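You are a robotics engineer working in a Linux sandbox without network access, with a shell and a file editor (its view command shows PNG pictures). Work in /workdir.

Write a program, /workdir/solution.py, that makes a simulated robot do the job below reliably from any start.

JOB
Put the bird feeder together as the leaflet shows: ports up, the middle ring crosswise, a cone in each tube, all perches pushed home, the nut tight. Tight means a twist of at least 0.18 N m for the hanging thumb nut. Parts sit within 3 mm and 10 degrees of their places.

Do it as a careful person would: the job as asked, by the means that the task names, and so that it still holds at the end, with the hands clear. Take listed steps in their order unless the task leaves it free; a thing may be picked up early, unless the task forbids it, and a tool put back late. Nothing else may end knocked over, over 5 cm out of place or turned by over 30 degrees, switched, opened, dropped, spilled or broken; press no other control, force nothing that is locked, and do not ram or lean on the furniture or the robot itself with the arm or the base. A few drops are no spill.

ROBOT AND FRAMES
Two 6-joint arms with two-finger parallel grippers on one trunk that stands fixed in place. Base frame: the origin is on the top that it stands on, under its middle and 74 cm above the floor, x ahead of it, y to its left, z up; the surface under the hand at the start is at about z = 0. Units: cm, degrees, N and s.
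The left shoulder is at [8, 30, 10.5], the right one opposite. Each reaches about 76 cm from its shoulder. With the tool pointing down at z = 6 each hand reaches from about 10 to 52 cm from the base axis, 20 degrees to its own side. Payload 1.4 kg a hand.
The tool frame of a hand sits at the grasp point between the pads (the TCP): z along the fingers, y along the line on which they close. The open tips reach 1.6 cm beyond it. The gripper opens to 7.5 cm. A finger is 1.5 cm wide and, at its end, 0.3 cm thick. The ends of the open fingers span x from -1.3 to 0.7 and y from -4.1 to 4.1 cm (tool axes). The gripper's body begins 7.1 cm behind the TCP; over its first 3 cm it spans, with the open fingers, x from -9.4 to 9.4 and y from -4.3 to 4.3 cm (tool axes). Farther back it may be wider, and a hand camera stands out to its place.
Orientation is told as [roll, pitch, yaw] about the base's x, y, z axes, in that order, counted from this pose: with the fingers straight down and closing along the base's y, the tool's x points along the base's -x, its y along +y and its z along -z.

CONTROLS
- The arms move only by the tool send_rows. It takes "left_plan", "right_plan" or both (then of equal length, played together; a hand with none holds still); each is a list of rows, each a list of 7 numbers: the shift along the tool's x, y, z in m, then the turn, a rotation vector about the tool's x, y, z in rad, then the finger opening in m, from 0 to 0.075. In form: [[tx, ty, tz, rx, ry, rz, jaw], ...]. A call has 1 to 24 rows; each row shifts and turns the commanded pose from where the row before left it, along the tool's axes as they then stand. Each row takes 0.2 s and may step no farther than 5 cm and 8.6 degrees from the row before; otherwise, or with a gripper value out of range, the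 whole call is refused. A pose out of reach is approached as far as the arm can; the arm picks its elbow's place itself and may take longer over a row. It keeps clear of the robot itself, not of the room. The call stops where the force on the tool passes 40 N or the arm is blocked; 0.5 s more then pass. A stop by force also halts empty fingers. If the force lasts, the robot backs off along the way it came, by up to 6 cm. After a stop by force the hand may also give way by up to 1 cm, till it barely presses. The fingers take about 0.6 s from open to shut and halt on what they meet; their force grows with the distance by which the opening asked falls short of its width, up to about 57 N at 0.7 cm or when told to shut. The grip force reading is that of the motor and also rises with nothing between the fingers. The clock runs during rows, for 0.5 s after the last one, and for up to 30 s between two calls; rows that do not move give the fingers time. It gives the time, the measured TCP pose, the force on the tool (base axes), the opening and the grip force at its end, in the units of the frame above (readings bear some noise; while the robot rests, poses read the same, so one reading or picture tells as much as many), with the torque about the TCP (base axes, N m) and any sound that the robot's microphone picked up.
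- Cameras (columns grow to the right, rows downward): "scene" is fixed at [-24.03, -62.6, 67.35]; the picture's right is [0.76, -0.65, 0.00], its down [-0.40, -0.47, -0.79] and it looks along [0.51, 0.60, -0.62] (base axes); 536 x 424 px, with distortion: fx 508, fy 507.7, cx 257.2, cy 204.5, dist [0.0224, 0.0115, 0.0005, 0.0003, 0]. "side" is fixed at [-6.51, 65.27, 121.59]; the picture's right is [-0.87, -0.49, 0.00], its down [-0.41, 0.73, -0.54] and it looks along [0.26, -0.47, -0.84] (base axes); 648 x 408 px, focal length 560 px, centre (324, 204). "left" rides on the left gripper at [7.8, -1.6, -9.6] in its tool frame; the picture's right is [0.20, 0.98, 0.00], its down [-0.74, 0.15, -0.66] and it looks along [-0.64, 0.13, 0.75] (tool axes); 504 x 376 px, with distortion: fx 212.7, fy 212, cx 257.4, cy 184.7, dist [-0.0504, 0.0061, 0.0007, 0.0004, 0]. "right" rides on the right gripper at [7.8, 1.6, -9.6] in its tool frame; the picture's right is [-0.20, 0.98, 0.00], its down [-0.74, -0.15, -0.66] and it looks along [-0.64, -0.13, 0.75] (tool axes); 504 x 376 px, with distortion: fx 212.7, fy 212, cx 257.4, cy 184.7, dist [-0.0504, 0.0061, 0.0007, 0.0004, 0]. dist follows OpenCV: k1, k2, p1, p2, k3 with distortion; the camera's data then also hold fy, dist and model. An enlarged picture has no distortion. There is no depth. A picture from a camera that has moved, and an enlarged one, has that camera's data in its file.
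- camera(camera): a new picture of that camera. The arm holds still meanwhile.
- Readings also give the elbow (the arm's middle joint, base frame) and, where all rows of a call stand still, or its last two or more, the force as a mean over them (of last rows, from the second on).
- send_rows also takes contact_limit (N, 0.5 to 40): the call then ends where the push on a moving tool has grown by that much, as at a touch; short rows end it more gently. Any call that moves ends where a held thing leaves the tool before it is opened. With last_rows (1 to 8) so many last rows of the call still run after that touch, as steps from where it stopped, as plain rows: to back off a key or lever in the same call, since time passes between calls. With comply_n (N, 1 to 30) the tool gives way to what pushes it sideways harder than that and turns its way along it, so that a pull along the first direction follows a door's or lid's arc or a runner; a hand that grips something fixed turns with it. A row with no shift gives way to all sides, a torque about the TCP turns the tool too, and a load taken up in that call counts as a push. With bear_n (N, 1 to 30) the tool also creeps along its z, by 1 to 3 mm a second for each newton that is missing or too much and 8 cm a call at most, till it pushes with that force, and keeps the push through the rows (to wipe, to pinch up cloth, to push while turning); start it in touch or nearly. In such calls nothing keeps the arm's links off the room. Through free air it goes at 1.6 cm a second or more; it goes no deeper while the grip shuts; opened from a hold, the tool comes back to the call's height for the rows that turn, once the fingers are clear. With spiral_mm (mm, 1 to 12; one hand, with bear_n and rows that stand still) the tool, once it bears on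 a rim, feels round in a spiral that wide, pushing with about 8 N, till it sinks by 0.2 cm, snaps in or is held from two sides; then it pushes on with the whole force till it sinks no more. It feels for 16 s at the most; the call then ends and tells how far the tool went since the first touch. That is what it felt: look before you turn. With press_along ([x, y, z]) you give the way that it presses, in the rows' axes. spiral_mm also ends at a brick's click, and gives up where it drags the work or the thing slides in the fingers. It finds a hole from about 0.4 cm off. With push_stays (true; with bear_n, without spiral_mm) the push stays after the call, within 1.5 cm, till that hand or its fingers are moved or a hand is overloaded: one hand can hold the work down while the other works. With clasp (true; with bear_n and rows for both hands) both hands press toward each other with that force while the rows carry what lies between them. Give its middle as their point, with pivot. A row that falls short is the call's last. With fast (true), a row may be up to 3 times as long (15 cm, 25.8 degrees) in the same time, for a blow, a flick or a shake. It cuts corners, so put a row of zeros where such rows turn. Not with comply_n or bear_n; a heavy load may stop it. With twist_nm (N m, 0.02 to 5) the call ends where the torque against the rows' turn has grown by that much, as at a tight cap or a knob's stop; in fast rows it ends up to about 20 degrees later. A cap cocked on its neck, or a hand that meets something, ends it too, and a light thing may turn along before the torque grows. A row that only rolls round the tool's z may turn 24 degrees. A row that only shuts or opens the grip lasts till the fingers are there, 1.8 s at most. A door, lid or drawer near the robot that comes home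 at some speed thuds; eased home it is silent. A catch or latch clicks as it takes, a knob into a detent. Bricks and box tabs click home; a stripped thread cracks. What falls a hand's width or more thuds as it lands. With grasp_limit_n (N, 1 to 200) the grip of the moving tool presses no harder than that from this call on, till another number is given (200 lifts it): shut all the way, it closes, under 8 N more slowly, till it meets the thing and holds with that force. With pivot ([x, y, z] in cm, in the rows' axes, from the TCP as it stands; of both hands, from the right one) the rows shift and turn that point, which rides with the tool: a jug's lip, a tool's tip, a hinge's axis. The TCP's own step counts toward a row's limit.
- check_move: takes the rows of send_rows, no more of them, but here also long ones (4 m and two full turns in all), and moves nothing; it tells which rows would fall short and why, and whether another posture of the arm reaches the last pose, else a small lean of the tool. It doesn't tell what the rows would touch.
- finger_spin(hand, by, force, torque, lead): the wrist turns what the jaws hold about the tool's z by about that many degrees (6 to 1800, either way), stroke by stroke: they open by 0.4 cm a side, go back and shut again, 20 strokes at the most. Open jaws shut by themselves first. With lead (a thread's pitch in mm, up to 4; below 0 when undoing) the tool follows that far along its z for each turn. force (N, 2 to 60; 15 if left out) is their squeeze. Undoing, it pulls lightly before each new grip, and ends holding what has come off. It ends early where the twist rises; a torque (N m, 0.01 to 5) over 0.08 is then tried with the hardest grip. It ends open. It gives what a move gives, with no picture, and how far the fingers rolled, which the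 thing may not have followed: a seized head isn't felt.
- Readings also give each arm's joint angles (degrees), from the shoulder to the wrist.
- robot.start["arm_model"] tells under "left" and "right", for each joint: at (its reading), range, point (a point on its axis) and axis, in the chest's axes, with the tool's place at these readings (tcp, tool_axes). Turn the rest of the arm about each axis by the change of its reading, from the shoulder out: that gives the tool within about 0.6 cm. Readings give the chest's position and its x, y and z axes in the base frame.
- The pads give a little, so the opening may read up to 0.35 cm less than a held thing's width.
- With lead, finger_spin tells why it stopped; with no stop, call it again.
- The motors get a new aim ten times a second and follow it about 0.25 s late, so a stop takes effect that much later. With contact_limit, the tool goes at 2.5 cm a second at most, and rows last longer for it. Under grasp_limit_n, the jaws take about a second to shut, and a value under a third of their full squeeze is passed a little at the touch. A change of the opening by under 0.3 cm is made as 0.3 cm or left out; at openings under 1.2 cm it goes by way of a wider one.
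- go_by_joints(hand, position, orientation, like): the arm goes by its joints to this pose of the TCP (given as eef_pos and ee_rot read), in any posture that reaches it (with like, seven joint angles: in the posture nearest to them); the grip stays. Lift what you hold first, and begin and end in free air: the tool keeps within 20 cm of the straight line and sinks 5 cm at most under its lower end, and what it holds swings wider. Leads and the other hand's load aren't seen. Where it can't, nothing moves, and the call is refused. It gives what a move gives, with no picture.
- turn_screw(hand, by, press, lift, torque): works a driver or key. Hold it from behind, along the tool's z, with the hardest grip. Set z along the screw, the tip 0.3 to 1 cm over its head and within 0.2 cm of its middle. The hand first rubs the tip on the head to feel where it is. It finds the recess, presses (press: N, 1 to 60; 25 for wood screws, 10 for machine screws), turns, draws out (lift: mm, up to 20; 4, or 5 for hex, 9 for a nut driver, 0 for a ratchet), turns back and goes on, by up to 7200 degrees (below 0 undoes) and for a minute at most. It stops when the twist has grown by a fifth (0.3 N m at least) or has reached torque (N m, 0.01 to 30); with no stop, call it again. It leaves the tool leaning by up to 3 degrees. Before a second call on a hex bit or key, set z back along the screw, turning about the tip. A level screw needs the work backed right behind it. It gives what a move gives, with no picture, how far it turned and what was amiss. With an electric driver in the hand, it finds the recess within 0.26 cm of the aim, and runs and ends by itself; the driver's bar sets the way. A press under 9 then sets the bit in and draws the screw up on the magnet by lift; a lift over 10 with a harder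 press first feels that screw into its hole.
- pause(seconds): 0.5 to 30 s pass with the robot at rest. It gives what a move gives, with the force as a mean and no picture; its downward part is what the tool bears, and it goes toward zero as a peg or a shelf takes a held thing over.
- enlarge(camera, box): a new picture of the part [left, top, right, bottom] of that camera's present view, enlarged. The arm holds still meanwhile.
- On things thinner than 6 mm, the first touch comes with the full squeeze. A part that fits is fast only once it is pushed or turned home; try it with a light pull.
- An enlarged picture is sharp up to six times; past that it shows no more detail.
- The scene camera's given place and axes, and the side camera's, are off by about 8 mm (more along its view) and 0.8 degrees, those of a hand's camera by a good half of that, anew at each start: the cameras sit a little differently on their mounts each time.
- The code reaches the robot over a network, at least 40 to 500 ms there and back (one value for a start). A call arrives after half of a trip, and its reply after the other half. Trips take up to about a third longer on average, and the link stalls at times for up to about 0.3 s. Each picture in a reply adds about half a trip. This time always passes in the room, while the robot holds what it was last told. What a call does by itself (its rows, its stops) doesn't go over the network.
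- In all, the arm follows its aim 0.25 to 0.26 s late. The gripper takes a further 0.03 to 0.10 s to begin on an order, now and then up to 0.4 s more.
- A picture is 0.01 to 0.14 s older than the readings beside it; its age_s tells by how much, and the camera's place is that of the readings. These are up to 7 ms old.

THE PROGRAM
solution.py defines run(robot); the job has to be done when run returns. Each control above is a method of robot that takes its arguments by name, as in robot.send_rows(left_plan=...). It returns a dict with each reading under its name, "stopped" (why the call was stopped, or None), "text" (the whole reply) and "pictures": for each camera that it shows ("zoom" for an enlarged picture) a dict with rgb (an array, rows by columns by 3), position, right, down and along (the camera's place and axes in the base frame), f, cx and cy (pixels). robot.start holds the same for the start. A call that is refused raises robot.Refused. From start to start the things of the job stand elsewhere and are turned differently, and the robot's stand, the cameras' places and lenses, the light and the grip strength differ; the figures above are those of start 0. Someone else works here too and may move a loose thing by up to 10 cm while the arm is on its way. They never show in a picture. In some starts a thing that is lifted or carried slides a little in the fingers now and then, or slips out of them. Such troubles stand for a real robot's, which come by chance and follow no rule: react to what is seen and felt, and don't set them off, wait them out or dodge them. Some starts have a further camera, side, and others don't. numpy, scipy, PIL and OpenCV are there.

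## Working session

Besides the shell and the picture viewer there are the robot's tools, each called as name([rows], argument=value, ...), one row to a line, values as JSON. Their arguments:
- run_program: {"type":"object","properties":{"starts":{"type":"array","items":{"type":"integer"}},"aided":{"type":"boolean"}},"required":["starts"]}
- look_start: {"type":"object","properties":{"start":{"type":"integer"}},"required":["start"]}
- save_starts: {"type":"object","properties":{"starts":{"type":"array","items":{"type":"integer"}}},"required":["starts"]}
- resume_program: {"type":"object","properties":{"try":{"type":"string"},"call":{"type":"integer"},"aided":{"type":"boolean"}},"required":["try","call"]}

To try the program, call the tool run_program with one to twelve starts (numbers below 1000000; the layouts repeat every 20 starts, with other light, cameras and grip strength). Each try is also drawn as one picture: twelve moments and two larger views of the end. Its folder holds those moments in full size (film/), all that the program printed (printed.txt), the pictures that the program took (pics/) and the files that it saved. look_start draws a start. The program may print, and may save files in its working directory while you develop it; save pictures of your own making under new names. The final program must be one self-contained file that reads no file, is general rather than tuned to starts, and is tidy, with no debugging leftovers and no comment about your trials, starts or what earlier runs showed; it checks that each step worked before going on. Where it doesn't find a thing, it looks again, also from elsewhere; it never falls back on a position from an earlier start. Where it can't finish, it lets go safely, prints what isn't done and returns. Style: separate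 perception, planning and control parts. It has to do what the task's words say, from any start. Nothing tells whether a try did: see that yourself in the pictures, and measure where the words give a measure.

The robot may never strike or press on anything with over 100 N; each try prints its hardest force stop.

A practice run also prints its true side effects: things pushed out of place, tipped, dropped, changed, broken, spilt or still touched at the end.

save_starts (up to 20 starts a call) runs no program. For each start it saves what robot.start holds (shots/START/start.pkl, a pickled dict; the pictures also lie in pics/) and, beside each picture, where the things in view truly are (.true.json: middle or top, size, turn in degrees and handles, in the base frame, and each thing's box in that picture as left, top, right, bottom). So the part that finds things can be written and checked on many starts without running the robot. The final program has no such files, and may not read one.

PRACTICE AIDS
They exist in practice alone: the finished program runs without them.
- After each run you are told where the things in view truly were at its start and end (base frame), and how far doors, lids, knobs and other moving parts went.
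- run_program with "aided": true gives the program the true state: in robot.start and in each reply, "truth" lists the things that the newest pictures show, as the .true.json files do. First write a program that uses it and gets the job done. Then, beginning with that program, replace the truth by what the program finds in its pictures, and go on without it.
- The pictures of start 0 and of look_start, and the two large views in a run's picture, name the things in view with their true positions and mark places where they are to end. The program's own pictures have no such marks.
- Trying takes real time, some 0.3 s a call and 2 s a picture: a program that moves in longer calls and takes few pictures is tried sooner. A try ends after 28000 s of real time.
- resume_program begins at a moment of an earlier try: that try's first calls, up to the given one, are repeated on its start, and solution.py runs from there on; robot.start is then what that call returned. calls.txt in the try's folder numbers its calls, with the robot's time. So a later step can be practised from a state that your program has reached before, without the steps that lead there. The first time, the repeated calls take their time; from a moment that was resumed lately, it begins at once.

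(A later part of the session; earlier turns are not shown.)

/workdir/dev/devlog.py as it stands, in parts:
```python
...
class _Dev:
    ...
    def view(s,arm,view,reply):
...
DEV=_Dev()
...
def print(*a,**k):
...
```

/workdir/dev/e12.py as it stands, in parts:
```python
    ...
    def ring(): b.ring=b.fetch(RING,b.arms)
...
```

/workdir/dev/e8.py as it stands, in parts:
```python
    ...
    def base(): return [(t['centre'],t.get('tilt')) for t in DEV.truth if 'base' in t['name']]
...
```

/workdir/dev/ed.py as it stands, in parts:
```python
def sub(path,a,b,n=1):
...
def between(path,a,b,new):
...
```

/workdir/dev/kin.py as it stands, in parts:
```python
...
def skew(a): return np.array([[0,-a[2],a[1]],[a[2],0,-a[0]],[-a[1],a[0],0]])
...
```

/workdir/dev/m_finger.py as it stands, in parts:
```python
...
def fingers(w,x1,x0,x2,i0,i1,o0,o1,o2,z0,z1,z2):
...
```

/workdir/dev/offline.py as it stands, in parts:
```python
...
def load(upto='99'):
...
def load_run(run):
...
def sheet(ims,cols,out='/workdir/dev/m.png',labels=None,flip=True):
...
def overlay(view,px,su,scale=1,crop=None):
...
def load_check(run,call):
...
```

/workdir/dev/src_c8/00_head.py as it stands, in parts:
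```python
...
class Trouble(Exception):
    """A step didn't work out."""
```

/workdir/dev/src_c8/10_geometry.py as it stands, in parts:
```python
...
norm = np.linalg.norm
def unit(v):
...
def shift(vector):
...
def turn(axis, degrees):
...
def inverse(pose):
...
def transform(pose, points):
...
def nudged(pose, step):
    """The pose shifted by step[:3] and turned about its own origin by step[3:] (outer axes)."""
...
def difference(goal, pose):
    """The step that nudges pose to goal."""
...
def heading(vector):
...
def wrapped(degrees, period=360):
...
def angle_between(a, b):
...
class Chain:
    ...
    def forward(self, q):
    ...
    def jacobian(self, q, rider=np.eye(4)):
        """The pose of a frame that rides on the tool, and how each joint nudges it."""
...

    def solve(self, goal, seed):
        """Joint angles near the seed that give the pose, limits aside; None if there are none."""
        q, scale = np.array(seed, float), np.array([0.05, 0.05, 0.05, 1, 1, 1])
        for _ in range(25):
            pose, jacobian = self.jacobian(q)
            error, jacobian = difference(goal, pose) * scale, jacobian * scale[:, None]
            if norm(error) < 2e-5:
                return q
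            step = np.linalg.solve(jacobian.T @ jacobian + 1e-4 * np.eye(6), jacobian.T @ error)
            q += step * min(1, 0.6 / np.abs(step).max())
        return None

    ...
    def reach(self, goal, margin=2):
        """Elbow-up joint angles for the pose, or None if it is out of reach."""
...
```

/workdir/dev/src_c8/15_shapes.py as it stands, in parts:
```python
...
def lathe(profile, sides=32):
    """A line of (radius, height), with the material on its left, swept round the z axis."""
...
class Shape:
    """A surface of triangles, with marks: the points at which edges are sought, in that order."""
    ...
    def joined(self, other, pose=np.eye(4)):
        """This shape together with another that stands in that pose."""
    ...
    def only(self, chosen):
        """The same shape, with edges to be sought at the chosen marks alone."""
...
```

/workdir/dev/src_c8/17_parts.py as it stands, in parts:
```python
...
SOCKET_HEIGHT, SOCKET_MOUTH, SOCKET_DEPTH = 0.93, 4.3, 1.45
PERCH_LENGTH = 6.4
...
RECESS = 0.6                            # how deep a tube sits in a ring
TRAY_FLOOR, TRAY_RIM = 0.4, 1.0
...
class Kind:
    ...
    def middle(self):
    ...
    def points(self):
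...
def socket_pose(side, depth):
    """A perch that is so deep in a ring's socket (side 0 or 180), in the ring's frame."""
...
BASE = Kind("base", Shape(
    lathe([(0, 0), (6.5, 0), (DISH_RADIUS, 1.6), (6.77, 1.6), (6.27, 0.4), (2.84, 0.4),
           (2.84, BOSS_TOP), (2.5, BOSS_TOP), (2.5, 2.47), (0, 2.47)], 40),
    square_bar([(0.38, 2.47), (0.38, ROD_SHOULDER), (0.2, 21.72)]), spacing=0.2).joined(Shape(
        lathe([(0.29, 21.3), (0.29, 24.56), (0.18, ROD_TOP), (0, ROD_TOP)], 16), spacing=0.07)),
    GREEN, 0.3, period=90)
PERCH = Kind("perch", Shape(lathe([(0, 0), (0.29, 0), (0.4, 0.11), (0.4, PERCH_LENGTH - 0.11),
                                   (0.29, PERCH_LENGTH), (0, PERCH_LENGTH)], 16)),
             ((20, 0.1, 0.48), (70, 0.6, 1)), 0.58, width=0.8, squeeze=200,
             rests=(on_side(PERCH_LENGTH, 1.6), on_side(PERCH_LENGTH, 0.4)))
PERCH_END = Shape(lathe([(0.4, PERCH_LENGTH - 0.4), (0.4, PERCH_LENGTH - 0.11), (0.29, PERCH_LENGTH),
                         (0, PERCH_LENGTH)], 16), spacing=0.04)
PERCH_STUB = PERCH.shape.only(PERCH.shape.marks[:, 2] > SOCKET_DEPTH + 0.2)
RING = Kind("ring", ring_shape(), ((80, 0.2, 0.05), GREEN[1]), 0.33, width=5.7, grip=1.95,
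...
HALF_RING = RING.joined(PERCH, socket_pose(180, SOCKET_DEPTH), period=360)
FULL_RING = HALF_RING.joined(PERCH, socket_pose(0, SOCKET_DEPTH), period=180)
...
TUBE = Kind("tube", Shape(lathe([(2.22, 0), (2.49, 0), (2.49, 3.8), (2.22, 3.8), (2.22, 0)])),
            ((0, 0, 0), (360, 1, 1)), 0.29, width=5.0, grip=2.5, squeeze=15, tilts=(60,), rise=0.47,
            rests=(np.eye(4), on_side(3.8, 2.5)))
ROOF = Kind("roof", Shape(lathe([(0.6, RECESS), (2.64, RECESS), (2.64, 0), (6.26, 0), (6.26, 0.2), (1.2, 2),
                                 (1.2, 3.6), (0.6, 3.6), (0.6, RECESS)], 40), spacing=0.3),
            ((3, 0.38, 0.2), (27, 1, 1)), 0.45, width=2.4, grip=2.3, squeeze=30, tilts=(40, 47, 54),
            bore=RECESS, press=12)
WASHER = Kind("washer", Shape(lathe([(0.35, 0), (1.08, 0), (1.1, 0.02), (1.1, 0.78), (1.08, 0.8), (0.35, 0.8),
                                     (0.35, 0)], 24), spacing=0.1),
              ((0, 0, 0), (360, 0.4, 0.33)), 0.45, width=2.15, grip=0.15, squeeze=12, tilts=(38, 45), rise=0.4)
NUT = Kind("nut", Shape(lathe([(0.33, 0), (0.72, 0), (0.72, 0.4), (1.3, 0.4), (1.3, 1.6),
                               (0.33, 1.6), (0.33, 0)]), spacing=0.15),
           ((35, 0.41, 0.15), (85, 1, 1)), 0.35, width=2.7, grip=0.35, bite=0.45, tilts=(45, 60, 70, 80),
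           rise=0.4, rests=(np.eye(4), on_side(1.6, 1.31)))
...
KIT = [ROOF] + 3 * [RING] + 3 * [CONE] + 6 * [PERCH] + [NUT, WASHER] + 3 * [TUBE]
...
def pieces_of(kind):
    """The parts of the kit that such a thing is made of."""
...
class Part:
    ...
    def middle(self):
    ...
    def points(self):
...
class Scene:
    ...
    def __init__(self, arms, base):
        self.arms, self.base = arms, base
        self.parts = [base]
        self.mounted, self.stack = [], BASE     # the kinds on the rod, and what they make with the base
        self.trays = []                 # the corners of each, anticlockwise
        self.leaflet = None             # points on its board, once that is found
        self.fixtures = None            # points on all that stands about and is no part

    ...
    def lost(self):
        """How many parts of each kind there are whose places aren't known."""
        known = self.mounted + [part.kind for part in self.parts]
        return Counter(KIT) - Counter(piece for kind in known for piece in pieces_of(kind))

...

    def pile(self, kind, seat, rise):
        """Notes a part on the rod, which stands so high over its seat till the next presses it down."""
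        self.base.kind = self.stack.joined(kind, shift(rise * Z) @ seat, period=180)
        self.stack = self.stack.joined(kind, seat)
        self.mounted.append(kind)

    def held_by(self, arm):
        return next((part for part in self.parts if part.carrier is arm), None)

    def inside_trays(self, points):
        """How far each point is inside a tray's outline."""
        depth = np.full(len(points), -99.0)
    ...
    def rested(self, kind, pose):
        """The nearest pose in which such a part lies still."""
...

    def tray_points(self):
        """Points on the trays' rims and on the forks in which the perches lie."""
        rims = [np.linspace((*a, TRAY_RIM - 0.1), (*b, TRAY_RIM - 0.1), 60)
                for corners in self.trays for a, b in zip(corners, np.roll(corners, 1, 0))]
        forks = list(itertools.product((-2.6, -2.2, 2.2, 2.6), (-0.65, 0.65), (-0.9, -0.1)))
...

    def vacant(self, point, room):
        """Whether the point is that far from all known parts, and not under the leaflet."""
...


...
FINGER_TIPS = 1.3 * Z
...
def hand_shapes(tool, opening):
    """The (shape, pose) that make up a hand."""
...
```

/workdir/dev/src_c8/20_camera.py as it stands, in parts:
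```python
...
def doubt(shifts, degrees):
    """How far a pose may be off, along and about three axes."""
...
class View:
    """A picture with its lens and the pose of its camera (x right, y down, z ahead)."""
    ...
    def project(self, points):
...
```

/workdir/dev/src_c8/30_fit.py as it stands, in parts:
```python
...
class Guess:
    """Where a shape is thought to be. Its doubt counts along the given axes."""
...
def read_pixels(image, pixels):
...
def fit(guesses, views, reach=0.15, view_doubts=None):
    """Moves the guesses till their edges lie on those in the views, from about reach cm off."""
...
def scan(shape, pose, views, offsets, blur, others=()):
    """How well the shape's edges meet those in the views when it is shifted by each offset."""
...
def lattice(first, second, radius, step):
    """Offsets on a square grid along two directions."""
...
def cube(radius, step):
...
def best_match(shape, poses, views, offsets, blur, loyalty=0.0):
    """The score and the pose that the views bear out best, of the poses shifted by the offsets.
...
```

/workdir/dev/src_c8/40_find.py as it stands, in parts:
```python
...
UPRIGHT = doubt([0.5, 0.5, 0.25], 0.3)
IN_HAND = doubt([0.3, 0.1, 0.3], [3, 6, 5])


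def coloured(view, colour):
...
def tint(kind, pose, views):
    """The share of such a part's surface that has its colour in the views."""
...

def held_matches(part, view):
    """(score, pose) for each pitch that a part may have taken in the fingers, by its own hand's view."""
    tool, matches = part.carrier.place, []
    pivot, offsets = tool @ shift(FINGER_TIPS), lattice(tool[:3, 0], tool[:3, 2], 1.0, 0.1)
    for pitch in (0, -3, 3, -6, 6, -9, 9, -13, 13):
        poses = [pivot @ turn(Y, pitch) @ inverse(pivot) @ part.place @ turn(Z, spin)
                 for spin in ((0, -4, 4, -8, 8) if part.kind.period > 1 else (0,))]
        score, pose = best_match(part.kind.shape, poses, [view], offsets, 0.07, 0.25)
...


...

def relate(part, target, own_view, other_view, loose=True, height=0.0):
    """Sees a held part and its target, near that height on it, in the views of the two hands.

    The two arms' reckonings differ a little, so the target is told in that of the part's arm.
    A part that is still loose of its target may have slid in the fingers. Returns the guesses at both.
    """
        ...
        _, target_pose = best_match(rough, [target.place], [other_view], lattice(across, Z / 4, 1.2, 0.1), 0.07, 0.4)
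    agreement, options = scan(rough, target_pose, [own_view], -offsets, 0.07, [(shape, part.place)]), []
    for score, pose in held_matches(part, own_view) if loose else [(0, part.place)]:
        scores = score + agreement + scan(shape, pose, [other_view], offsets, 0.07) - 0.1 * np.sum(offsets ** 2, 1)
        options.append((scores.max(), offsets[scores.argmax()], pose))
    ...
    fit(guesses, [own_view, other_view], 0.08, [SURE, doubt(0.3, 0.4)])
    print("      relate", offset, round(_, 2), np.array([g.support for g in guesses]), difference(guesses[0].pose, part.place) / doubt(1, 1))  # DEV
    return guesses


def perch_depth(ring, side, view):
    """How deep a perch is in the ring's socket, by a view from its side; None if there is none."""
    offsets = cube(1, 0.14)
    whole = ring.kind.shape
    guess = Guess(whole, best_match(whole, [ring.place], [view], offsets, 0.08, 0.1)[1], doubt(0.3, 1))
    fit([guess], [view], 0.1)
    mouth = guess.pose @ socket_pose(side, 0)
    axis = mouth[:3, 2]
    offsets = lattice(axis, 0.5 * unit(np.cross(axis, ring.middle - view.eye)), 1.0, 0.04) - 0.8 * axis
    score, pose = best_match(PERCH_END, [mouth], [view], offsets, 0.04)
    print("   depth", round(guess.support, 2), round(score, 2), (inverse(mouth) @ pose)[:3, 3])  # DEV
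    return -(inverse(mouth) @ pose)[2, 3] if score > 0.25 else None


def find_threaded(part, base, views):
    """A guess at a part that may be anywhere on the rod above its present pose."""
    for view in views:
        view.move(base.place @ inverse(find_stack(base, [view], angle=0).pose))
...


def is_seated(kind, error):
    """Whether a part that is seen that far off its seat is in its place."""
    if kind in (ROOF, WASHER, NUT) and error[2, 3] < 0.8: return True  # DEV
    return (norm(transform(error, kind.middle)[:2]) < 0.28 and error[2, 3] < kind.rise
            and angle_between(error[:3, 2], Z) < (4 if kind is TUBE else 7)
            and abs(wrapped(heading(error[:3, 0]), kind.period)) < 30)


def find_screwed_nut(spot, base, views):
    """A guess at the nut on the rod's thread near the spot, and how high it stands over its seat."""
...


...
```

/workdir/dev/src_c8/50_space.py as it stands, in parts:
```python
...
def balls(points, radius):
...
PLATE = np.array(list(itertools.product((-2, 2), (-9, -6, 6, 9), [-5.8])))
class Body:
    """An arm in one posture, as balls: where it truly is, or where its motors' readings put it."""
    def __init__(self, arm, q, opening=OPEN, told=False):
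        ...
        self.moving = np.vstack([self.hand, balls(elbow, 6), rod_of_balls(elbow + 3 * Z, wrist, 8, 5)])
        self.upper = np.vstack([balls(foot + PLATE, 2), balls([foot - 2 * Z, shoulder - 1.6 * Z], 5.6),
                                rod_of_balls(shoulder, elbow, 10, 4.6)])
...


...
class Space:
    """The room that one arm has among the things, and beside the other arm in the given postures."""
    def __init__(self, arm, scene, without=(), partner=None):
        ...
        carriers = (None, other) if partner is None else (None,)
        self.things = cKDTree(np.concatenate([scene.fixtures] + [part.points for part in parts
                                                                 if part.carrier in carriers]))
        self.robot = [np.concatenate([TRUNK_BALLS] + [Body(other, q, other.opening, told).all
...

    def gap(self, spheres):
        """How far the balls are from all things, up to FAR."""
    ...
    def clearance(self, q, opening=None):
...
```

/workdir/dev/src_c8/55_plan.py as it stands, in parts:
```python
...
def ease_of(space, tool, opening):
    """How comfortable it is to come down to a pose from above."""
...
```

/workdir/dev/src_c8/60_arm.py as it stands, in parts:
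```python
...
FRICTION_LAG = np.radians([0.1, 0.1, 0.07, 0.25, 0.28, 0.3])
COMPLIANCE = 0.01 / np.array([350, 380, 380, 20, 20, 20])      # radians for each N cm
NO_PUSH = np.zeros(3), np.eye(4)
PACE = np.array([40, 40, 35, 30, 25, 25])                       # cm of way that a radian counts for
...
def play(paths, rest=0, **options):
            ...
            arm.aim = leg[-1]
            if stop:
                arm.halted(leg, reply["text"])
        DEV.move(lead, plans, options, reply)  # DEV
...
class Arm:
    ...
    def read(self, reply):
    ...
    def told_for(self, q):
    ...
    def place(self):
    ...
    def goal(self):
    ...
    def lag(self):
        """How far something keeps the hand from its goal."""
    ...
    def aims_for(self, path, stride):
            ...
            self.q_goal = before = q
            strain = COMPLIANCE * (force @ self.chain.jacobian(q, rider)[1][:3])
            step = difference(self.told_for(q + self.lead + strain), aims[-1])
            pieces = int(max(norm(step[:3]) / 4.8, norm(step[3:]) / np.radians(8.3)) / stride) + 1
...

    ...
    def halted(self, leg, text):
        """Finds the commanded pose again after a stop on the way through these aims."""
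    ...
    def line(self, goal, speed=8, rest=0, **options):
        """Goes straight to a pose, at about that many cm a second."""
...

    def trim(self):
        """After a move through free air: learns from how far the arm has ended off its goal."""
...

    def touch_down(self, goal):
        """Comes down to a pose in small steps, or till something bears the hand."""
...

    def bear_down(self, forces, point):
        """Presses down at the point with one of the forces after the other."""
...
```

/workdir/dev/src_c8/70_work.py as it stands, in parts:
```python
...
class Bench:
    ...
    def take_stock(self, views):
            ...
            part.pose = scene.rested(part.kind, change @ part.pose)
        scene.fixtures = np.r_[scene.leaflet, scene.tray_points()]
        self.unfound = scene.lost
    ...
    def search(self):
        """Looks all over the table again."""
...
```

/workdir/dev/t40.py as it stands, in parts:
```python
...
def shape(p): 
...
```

```bash
cd /workdir/dev; cat > t63.py <<'E'
from offline import *
C=pickle.load(open('perches.pkl','rb'))
def end_shape(n): return Shape(lathe([(0.4, PERCH_LENGTH - 0.11), (0.29, PERCH_LENGTH),(0, PERCH_LENGTH)], 16), spacing=0.04)
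TIP=end_shape(0)
SIDES=PERCH.shape.only(np.abs(PERCH.shape.marks[:,2]-PERCH_LENGTH+0.8)<0.65)
res=[];ims=[];lab=[]
for r,call,d,P,side,true in C:
    v=View.__new__(View); v.__dict__.update(d); v._ridges={}; v.blinds=[s for p,w in v.hands for s in hand_shapes(p,w)]
    if not hasattr(v,'gain'): v.gain=1
    whole=(FULL_RING if side==0 else HALF_RING).shape; pivot=v.hands[1][0]@shift(FINGER_TIPS)
    poses=[pivot@turn(Y,a)@inverse(pivot)@P for a in (0,-4,4,-8,8,-13,13)]
    g=Guess(whole,best_match(whole,poses,[v],cube(1,0.14),0.08,0.1)[1],doubt(0.3,2)); fit([g],[v],0.1)
    mouth=g.pose@socket_pose(side,0); sight=unit(transform(inverse(mouth),v.eye)*(1,1,0))
    leans=[mouth@turn(sight,a)@shift(-SOCKET_DEPTH*Z) for a in np.arange(-7,7.1,.5)]
    sc,pose=best_match(PERCH_STUB,leans,[v],np.outer(np.arange(-.15,.16,.03),mouth[:3,:3]@np.cross(sight,Z)),0.05)
    outs=np.arange(-0.3,1.5,0.04); off=np.outer(outs,pose[:3,2])
    tip=scan(PERCH_END,pose,[v],off,0.04); sides=scan(SIDES,pose,[v],off,0.05)
    st=np.arange(3.5,8.2,0.04); col=read_pixels(cv2.blur(v.rgb,(3,3)),v.project(transform(pose,np.outer(st,Z)))[None])[0].astype(float)
    col=np.log(col+20); ref=np.median(col[st<6],0); dd=col-ref; dist=np.minimum(1,np.hypot(dd.mean(1)/.4,dd.std(1)/.05))
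    step=np.array([dist[(st>6.4+o+.1)&(st<6.4+o+.5)].mean()*.5-dist[(st>6.4+o-.8)&(st<6.4+o-.1)].mean() for o in outs])
    e=[1.45-outs[np.argmax(s)]-true for s in (tip,tip+sides,tip+.3*step,tip+.5*sides+.3*step)]
    res.append(e+[sc,tint(PERCH,pose,[v]),tip.max(),g.support])
    if abs(e[3])>.13 or sc<.25:
        print(r,call,round(true,2),np.round(res[-1],2)); px=v.project(transform(pose,np.outer([1.5,6.4,6.4-e[3]+1.45-true,8],Z))); ims.append(overlay(v,px,np.array([1,1,0,1]),crop=250)); lab.append(f'{r} {call}')
res=np.array(res); print((np.abs(res[:,:4])>.17).sum(0),np.median(res[:,:4],0),np.percentile(res[:,3],[5,95]),np.percentile(res[:,4:],[0,5,50],axis=0))
sheet(ims[:10],5,labels=lab)
E
python3 t63.py
```

```text
80 562 1.53 [-0.14 -0.14 -0.14 -0.14  0.7   0.53  0.41  0.66]
81 249 1.45 [0.14 0.14 0.14 0.14 0.63 0.78 0.34 0.58]
82 341 1.43 [0.32 0.32 0.32 0.32 0.   0.   0.   0.  ]
82 346 1.52 [0.23 0.23 0.23 0.23 0.   0.   0.   0.52]
85 307 1.41 [0.22 0.22 0.22 0.22 0.52 0.67 0.33 0.57]
86 231 1.44 [0.19 0.23 0.19 0.19 0.74 0.21 0.31 0.59]
86 310 1.56 [-0.13 -0.13 -0.13 -0.13  0.62  0.66  0.4   0.52]
86 939 1.44 [0.15 0.15 0.15 0.15 0.69 0.57 0.39 0.62]
87 282 1.43 [0.16 0.16 0.16 0.16 0.69 0.66 0.4  0.61]
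87 303 1.39 [0.16 0.16 0.16 0.16 0.68 0.68 0.38 0.66]
87 323 1.46 [-0.27  0.17  0.13  0.17  0.56  0.77  0.27  0.62]
87 610 1.33 [0.14 0.14 0.14 0.14 0.72 0.72 0.39 0.61]
90 584 1.26 [-0.39 -0.39 -0.39 -0.39  0.3   0.    0.4   0.37]
[7 6 5 6] [0.02 0.02 0.02 0.02] [-0.07  0.18] [[0.   0.   0.   0.  ]
 [0.48 0.2  0.26 0.52]
 [0.72 0.67 0.38 0.63]]
```

View /workdir/dev/m.png

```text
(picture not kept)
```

```bash
cd /workdir
cd dev; cat > t64.py <<'E'
from offline import *
for run,call in (('027_start82',545),('027_start83',723)):
    b=load_check(run,call); sc=b.scene; arm=b.arms[0]; part=sc.held_by(arm)
    print(run,part.kind is HALF_RING,'pose',part.pose[:3,3],part.pose[:3,2],'orig',(inverse(part.taken_by)@part.origin)[:3,2:].T.ravel(),arm.jaw,arm.width,[t.round(0).tolist() for t in sc.trays])
    sp=Space(arm,sc,without=[part],partner=[])
    P=sc.rested(part.kind,part.origin); tool=P@inverse(part.pose); q=arm.chain.reach(tool)
    print(' at origin',P[:3,3],sp.gap(balls(transform(P,part.kind.points),0)).min(),q is not None and sp.clearance(q,7.5),ease_of(sp,tool,7.5))
L=pickle.load(open('/workdir/runs/027_start81/log.pkl','rb')); b=load_check('027_start81',1448); arm=b.arms[1]
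for m in L['moves']:
    if m['call'] in (1238,1239,1399,1400,1446,1447):
        q=m['q']; B=Body(arm,q,4,True); d=cdist(B.hand[:,:3],B.upper[:,:3])-B.hand[:,3:]-B.upper[:,3]; i,j=np.unravel_index(d.argmin(),d.shape)
        print(m['call'],np.degrees(q-arm.offsets).round(),m['told'][:3,3],round(d.min(),2),transform(inverse(B.tool),B.hand[i,:3]),B.hand[i],B.upper[j],round(Space(arm,b.scene,partner=[]).clearance(q,4),2))
E
python3 t64.py | cut -c1-260
```

```text
027_start82 True pose [-0.23  0.04  1.63] [-0.01 -0.05 -1.  ] orig [-0.01 -0.05 -1.   -0.09  0.12  1.71] 0 5.7 [[[13.0, 37.0], [14.0, 10.0], [46.0, 11.0], [45.0, 38.0]], [[14.0, -52.0], [46.0, -52.0], [46.0, -25.0], [14.0, -25.0]]]
 at origin [39.91  2.48  0.  ] 3.714202967585631 0.013945719137285872 0.0
027_start83 False pose [2.41 0.04 1.98] [-0.95 -0.01 -0.32] orig [-0.84  0.   -0.54  2.19 -0.01  2.57] 0 5.64 [[[11.0, 41.0], [12.0, 14.0], [45.0, 15.0], [44.0, 43.0]], [[13.0, -20.0], [14.0, -47.0], [46.0, -47.0], [45.0, -20.0]]]
 at origin [30.43  8.78  0.  ] 2.7153346207957885 -2.7251320515800406 0.0
1238 [-10. -30. 156.  41. 135.  74.] [ 20.63 -41.5    2.39] 3.66 [-0.9 -2.8 -8. ] [ 17.25 -36.34   8.22   1.8 ] [  7.97 -30.36   8.92   5.6 ] 0.38
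1239 [-10. -30. 156.  41. 135.  73.] [ 20.51 -41.51   2.45] 3.59 [-0.9 -2.8 -8. ] [ 17.15 -36.37   8.31   1.8 ] [  7.97 -30.36   8.92   5.6 ] 0.33
1399 [-70. -28. 155.  37.  48. -65.] [ 19.73 -44.01   2.28] 0.8 [ 7.98  1.63 -9.59] [  7.15 -42.45   3.22   1.6 ] [  8.   -39.     0.63   2.  ] 0.2
1400 [-70. -28. 155.  37.  48. -65.] [ 19.73 -44.01   2.28] 0.8 [ 7.98  1.63 -9.59] [  7.15 -42.45   3.22   1.6 ] [  8.   -39.     0.63   2.  ] 0.2
1446 [-60. -33. 144.  48.  59. -53.] [ 20.35 -43.63   6.97] 2.52 [  7.58   1.63 -11.19] [  7.44 -41.53  11.     1.9 ] [  7.   -31.74   8.92   5.6 ] 1.92
1447 [-61. -30. 151.  38.  58. -53.] [ 20.29 -43.78   3.25] 2.19 [ 7.98  1.63 -9.59] [  8.01 -41.65   5.78   1.6 ] [  8.   -39.     0.63   2.  ] 0.73
```

```bash
cd /workdir/dev; cat > t65.py <<'E'
from offline import *
import re
for r in sorted(glob.glob('/workdir/runs/027_*')):
    L=load_run(r); o=[]
    for m in L['moves'][::2]:
        a=L['arms'][m['h']]; B=Body(a,m['q'],4,True)
        d=norm(B.hand[:,:3]-a.motors.points[0]*(1,1,0),axis=1)-B.hand[:,3]; i=d.argmin()
        if m['call']>140: o.append((round(d[i],1),m['call'],(B.hand[i,:3]-a.motors.points[0]*(1,1,0)).round().tolist()))
    T=open(r+'/dev.txt').read().split('\n'); offs=[]
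    for a,b in zip(T,T[1:]):
        if 'relate' in a and ' rel ' in b:
            f=lambda s:np.array(re.search(r'\[(.*?)\]',s).group(1).split(),float)
            if f(b)[2]>20: offs.append(f(a))
    offs=np.array(offs).reshape(-1,3)
    print(r[-2:],[(float(a),b,c) for a,b,c in sorted(o)[:2]],len(offs),np.median(offs,0) if len(offs) else '',np.percentile(norm(offs[:,:2],axis=1),[50,90,100]) if len(offs) else '')
E
python3 t65.py 2>/dev/null| cut -c1-260; sed -n 195,218p ../runs/027_start85/dev.txt | grep relate | cut -c1-60
```

```text
80 [(12.7, 412, [10.0, -4.0, 7.0]), (12.8, 1035, [13.0, 1.0, 2.0])] 36 [-0.12  0.    0.  ] [0.27 0.38 0.43]
81 [(11.3, 1399, [1.0, -12.0, 3.0]), (11.3, 1401, [1.0, -12.0, 3.0])] 39 [0.   0.   0.12] [0.27 0.38 0.61]
82 [(16.2, 218, [9.0, -14.0, 2.0]), (16.9, 141, [-4.0, 12.0, 13.0])] 0  
83 [(12.3, 381, [7.0, -8.0, 7.0]), (12.4, 502, [8.0, -9.0, 2.0])] 21 [0.12 0.   0.12] [0.24 0.49 0.65]
85 [(9.0, 1099, [9.0, 1.0, 2.0]), (10.9, 1786, [9.0, -3.0, 6.0])] 53 [-0.12 -0.12  0.24] [0.38 0.6  0.91]
86 [(8.5, 887, [8.0, 3.0, 2.0]), (8.6, 889, [8.0, 3.0, 2.0])] 38 [0. 0. 0.] [0.12 0.27 0.49]
87 [(12.6, 498, [10.0, -5.0, 7.0]), (13.1, 937, [12.0, -3.0, 5.0])] 38 [0. 0. 0.] [0.24 0.45 0.68]
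89 [(12.6, 1008, [12.0, -2.0, 2.0]), (12.7, 450, [8.0, -7.0, 6.0])] 27 [ 0.12 -0.36  0.12] [0.38 0.76 0.8 ]
90 [(12.6, 706, [7.0, -8.0, 6.0]), (12.7, 704, [7.0, -8.0, 6.0])] 9 [ 0.   -0.12  0.24] [0.17 0.24 0.24]
91 [(10.1, 738, [9.0, 7.0, 3.0]), (10.1, 740, [10.0, 6.0, 2.0])] 38 [-0.24 -0.54  0.  ] [0.65 0.85 0.91]
      relate [0.24 0.24 0.6 ] 1.77 [0.84 0.67] [ 0.03 -0.04 
      relate [0.36 0.36 0.6 ] 1.97 [0.81 0.68] [-0.02  0.03 
      relate [-0.36 -0.12  0.48] 1.87 [0.82 0.51] [ 0.01 -0.
      relate [0.24 0.36 0.72] 1.85 [0.84 0.59] [ 0.03 -0.03 
      relate [-0.36  0.    0.48] 1.77 [0.83 0.47] [-0.04  0.
      relate [0.24 0.24 0.72] 1.99 [0.8  0.67] [ 0.01 -0.02 
      relate [-0.48 -0.12  0.48] 1.84 [0.82 0.5 ] [-0.01  0.
      relate [0.36 0.36 0.72] 1.86 [0.83 0.61] [ 0.03 -0.03 
      relate [-0.36 -0.12  0.48] 1.8 [0.81 0.48] [-0.02  0.0
      relate [-0.36 -0.12  0.48] 1.87 [0.79 0.52] [ 0.   -0.
      relate [0.24 0.24 0.72] 2.0 [0.83 0.6 ] [ 0.   -0.   -
      relate [-0.48 -0.24  0.48] 1.85 [0.8  0.51] [-0.02  0.
```

```bash
cd /workdir/dev; cat moved.py; for s in 80 81 83 85 87 89 90 91; do echo "-- $s"; python3 moved.py 027_start$s base 0.45 | cut -c1-170 | head -6; done
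```

```text
"moved.py RUN word: when did things move"
from offline import *
L=load_run(sys.argv[1]); last=None
for m in L['moves']:
    T=[t for t in m['d'].get('truth') or [] if sys.argv[2] in t['name']]
    if T and (last is None or norm(np.subtract(T[0]['centre'],last))>float(sys.argv[3]) if len(sys.argv)>3 else 1):
        last=T[0]['centre']; print(m['call'],m['d']['time_s'],last,T[0]['yaw'],T[0]['tilt'],m['h'],m['d']['left_eef_pos'],m['d']['right_eef_pos'])
-- 80
1 1.0 [31.0, -3.0, 12.4] -90.0 0 left [39.92, 29.7, 12.35] [39.69, -29.77, 13.17]
1542 2494.4 [31.4, -3.3, 12.4] -90.0 0 left [32.02, -3.32, 25.58] [14.53, -11.65, 14.05]
1659 2715.5 [31.9, -3.2, 12.4] -163.0 0 left [30.71, -3.48, 25.44] [14.54, -11.67, 14.05]
1680 2744.3 [32.4, -3.0, 12.4] -173.0 0 left [31.52, -2.67, 25.7] [14.54, -11.67, 14.04]
-- 81
1 1.0 [31.0, -8.0, 12.4] -90.0 0 left [39.73, 29.7, 13.2] [20.66, -51.71, 13.12]
1801 2831.2 [30.0, -8.3, 13.6] -89.0 2 left [30.43, -7.91, 26.22] [32.13, -22.79, 18.69]
1803 2836.9 [31.9, -3.7, 13.1] -94.0 8 left [33.87, -2.1, 26.28] [32.13, -22.79, 18.69]
1805 2839.0 [29.7, -4.6, 12.4] -94.0 0 left [35.75, 3.45, 25.65] [32.12, -22.79, 18.69]
-- 83
1 0.9 [26.0, -3.0, 12.4] -90.0 0 left [39.85, 29.73, 13.2] [39.87, -29.73, 13.07]
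-- 85
1 0.8 [26.0, -3.0, 12.4] -90.0 0 left [39.87, 29.7, 13.47] [39.73, -29.72, 13.08]
671 932.7 [26.5, -3.1, 12.4] -89.0 0 right [16.55, 5.38, 20.94] [27.56, -4.14, 10.4]
1293 1656.9 [26.8, -3.5, 12.4] -87.0 0 left [26.6, -2.69, 19.12] [14.38, -13.08, 18.77]
-- 87
1 1.0 [31.0, -3.0, 12.4] -90.0 0 left [40.0, 29.7, 11.77] [40.0, -29.79, 13.07]
1079 1789.8 [31.4, -2.7, 12.4] -91.0 0 right [27.07, 10.71, 19.73] [28.6, -1.19, 18.92]
-- 89
1 0.8 [31.0, -8.0, 12.4] -90.0 0 left [39.9, 29.72, 13.21] [21.09, -51.54, 13.11]
-- 90
1 0.8 [26.0, -3.0, 12.4] -90.0 0 left [39.78, 29.7, 13.21] [39.8, -29.76, 13.11]
266 362.0 [25.6, -5.2, 12.4] -86.0 0 left [32.03, 6.15, 6.29] [29.86, 9.81, 43.23]
268 364.1 [25.6, -5.8, 12.4] -88.0 0 left [34.07, 6.06, 3.51] [29.86, 9.81, 43.24]
-- 91
1 0.8 [31.0, -8.0, 12.4] -90.0 0 left [39.85, 29.7, 13.22] [39.84, -29.73, 13.11]
```

```bash
cd /workdir
cat dev/ed.py; cd dev; cat > e1.py <<'E'
from ed import *
# ---- arm
sub('60','''            if stop:
                arm.halted(leg, reply["text"])''','''            if reply["stopped"] or f"{arm.name} hand out of reach" in reply["text"]:
                arm.halted(leg, reply["text"])''')
sub('60','''            strain = COMPLIANCE * (force @ self.chain.jacobian(q, rider)[1][:3])
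            step = difference(self.told_for(q + self.lead + strain), aims[-1])''',
'''            q = np.clip(q + self.lead + self.chain.strain(q, force, rider), self.chain.low + 0.02, self.chain.high - 0.02)
            step = difference(self.told_for(q), aims[-1])''')
sub('60','''COMPLIANCE = 0.01 / np.array([350, 380, 380, 20, 20, 20])      # radians for each N cm
''','')
sub('10','''    def solve(self, goal, seed):''','''    def strain(self, q, force, rider):
        """How far each joint's command has to lead for the tool to exert that force at the rider."""
        return COMPLIANCE * (force @ self.jacobian(q, rider)[1][:3])

    def solve(self, goal, seed):''')
between('60','    def trim(self):','    def touch_down(','''    def anchor(self):
        """In free air the hand rests near its commanded pose; takes that up anew, and says so, if it doesn't."""
        astray = norm(difference(self.aim, self.told) / doubt(1.5, 3)) > 1
        if astray:
            print("   ASTRAY", DEV.calls, self.name, difference(self.aim, self.told) / doubt(1, 1))  # DEV
            self.aim, self.q_goal, self.lead = self.told, self.q, np.zeros(6)
        return astray

    def trim(self):
        """After a move through free air: learns from how far the arm has ended off its goal."""
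        miss = difference(self.told, self.told_for(self.q_goal))
        if self.anchor():
            return np.inf
        self.aim = nudged(self.aim, miss * np.repeat([0.4, 0.2], 3))
        return norm(miss[:3])

    def settle(self, goal, within=0.15, tries=3):
        """Goes straight to a pose in free air, and again while it ends too far off."""
        free = self.force[2]
        for _ in range(tries):
            self.line(goal, 6)
            if self.force[2] > free + 13 and self.lag[2] > 0.35:
                raise Trouble(f"the {self.name} hand has come down on something")
            if self.trim() < within:
                break

''')
sub('60','''    def bear_down(self''','''    def strength(self, way, point):
        """The most force that it can exert that way at the point, as its command may lead only so far."""
        strain = self.chain.strain(self.q_goal, way, shift(transform(inverse(self.goal), point)))
        lead = difference(self.chain.forward(self.q_goal + strain), self.goal)
        return min(10.5 / norm(lead[:3]), np.radians(22.5) / norm(lead[3:]))

    def bear_down(self''')
# ---- space
sub('50','balls(foot + PLATE, 2)','balls(foot + PLATE, 3.8 if told else 2)')
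sub('50','''        self.things = cKDTree(np.concatenate([scene.fixtures] + [part.points for part in parts
                                                                 if part.carrier in carriers]))''',
'''        things = [scene.fixtures] + [part.points for part in parts if part.carrier in carriers]
        if scene.base in parts and scene.unchecked:
            things.append(transform(scene.base.place, scene.unchecked.points))
        self.things = cKDTree(np.concatenate(things))''')
# ---- scene
sub('17','''        self.mounted, self.stack = [], BASE     # the kinds on the rod, and what they make with the base
''','''        self.mounted = []               # the parts on the rod, with their seats in the base's frame
        self.unchecked = None           # one more, that has been left there and not been looked at yet
        self.rise = 0.0                 # how high the top tube stands over its seat, with all that is on it
        self.forks = []                 # the poses of the pairs of forks in which perches lie or lay
''')
sub('17','known = self.mounted + [part.kind for part in self.parts]\n        return Counter(KIT) - Counter(piece for kind in known for piece in pieces_of(kind))',
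 'return Counter(KIT) - Counter(piece for part in self.mounted + self.parts for piece in pieces_of(part.kind))')
between('17','    def pile(self','    def held_by','''    def pile(self, kind, seat, rise):
        """Notes a part on the rod, which is seen so high over its seat. The base's shape takes it in."""
        self.mounted, self.unchecked, stack = self.mounted + [Part(kind, seat)], None, BASE
        self.rise = self.rise if kind is NUT else np.clip(rise, 0, 0.33)
        top_ring = max(part.pose[2, 3] for part in self.mounted if part.kind is FULL_RING)
        for part in self.mounted:
            raised = part.kind in (TUBE, ROOF, WASHER) and part.pose[2, 3] > top_ring
            stack = stack.joined(part.kind, shift(raised * self.rise * Z) @ part.pose, period=180)
        self.base.kind = stack

''')
between('17','    def tray_points(self):','    def vacant(','''    def note_fixtures(self):
        """Gathers points on the leaflet, on the trays' rims and on the perches' forks."""
        rims = [np.linspace((*a, TRAY_RIM - 0.1), (*b, TRAY_RIM - 0.1), 60)
                for corners in self.trays for a, b in zip(corners, np.roll(corners, 1, 0))]
        filled = [shift(part.middle) @ turn(Z, heading(part.place[:3, 2]))
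                  for part in self.parts if part.kind is PERCH and part.middle[2] > 1.5]
        self.forks = filled + [old for old in self.forks if all(norm((old - new)[:3, 3]) > 2 for new in filled)]
        prongs = list(itertools.product((-2.6, -2.2, 2.2, 2.6), (-0.65, 0.65), (-0.9, -0.1)))
        self.fixtures = np.concatenate([self.leaflet] + rims + [transform(pose, prongs) for pose in self.forks])

''')
sub('70','scene.fixtures = np.r_[scene.leaflet, scene.tray_points()]','scene.note_fixtures()')
sub('17','''PERCH_STUB = ''','''PERCH_FLANKS = PERCH.shape.only(np.abs(PERCH.shape.marks[:, 2] - PERCH_LENGTH + 0.8) < 0.65)
PERCH_STUB = ''')
sub('17','bore=RECESS, press=12)\nWASHER','bore=RECESS, press=14, rise=0.47)\nWASHER')
sub('17','tilts=(38, 45), rise=0.4)','tilts=(38, 45), rise=0.6)')
# ---- find
sub('40','''def held_matches(part, view):''','''def pitched(part, pitch):
    """The pose of a held part if it has turned by that angle between the fingers."""
    pivot = part.carrier.place @ shift(FINGER_TIPS)
    return pivot @ turn(Y, pitch) @ inverse(pivot) @ part.place


def held_matches(part, view):''')
sub('40','''    pivot, offsets = tool @ shift(FINGER_TIPS), lattice(tool[:3, 0], tool[:3, 2], 1.0, 0.1)
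    for pitch in (0, -3, 3, -6, 6, -9, 9, -13, 13):
        poses = [pivot @ turn(Y, pitch) @ inverse(pivot) @ part.place @ turn(Z, spin)
                 for spin in ((0, -4, 4, -8, 8) if part.kind.period > 1 else (0,))]''',
'''    offsets = lattice(tool[:3, 0], tool[:3, 2], 1.0, 0.1)
    for pitch in PITCHES:
        poses = [pitched(part, pitch) @ turn(Z, spin) for spin in ((0, -4, 4, -8, 8) if part.kind.period > 1 else (0,))]''')
sub('40','''IN_HAND = doubt([0.3, 0.1, 0.3], [3, 6, 5])
''','''IN_HAND = doubt([0.3, 0.1, 0.3], [3, 6, 5])
PITCHES = (0, -3, 3, -6, 6, -9, 9, -13, 13)
''')
sub('40','def relate(part, target, own_view, other_view, loose=True, height=0.0):','def relate(part, target, own_view, other_view, skew=None, loose=True, height=0.0):')
sub('40','''    The two arms' reckonings differ a little, so the target is told in that of the part's arm.
    A part that is still loose of its target may have slid in the fingers. Returns the guesses at both.''',
'''    The two arms' reckonings differ by a small skew, which may be known from the look before; the target
    is told in that of the part's arm. A loose part may have slid in the fingers.
    Returns the guesses at both, and the skew.''')
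sub('40','''[(shape, part.place)]), []
''','''[(shape, part.place)]), []
    agreement -= 0.1 * np.sum(offsets ** 2, 1) if skew is None else 0.5 * np.sum((offsets - skew) ** 2, 1)
''')
sub('40',' + scan(shape, pose, [other_view], offsets, 0.07) - 0.1 * np.sum(offsets ** 2, 1)',' + scan(shape, pose, [other_view], offsets, 0.07)')
sub('40','''/ doubt(1, 1))  # DEV
    return guesses
''','''/ doubt(1, 1))  # DEV
    return *guesses, offset
''')
between('40','def perch_depth(','def find_threaded(','''def perch_depth(ring, side, view):
    """How deep a perch is in the ring's socket, by a view from its side; 0 if none is to be seen."""
    whole, poses = ring.kind.shape, [pitched(ring, pitch) for pitch in PITCHES]
    guess = Guess(whole, best_match(whole, poses, [view], cube(1, 0.14), 0.08, 0.1)[1], doubt(0.3, 2))
    fit([guess], [view], 0.1)
    mouth = guess.pose @ socket_pose(side, 0)
    sight = unit(transform(inverse(mouth), view.eye) * (1, 1, 0))
    leans = [mouth @ turn(sight, lean) @ shift(-SOCKET_DEPTH * Z) for lean in np.arange(-7, 7.1, 0.5)]
    asides = np.outer(np.arange(-0.15, 0.16, 0.03), mouth[:3, :3] @ np.cross(sight, Z))
    score, home = best_match(PERCH_STUB, leans, [view], asides, 0.05)
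    outs = np.arange(-0.3, 1.3, 0.04)
    ends = sum(scan(shape, home, [view], np.outer(outs, home[:3, 2]), 0.045) for shape in (PERCH_END, PERCH_FLANKS))
    print("   depth", round(guess.support, 2), round(score, 2), round(SOCKET_DEPTH - outs[ends.argmax()], 2))  # DEV
    return SOCKET_DEPTH - outs[ends.argmax()] if score > 0.33 else 0


''')
between('40','def is_seated(','def find_screwed_nut(','''def is_seated(kind, error):
    """Whether a part that is seen that far off its seat is in its place."""
    return (norm(transform(error, kind.middle)[:2]) < 0.42 and error[2, 3] < kind.rise
            and angle_between(error[:3, 2], Z) < (5 if kind in (TUBE, ROOF) else 8)
            and abs(wrapped(heading(error[:3, 0]), kind.period)) < 30)


''')
E
PYTHONPATH=. python3 e1.py; grep -n "SAG_PER_CM\b" ../src/10_geometry.py | head -2
```

```text
def sub(path,a,b,n=1):
    import glob; path=glob.glob('/workdir/src/'+path+'*')[0] if '/' not in path else path
    s=open(path).read(); assert a in s,(path,a); open(path,'w').write(s.replace(a,b,n))
def between(path,a,b,new):
    import glob; path=glob.glob('/workdir/src/'+path+'*')[0] if '/' not in path else path
    s=open(path).read(); i=s.index(a); j=s.index(b,i) if b else len(s); open(path,'w').write(s[:i]+new+s[j:])
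11:SAG_PER_CM = np.array([0, 0.01, 0.017, 0.03, 0.075, 0])
124:        return np.radians(SAG_PER_CM * levers)
```

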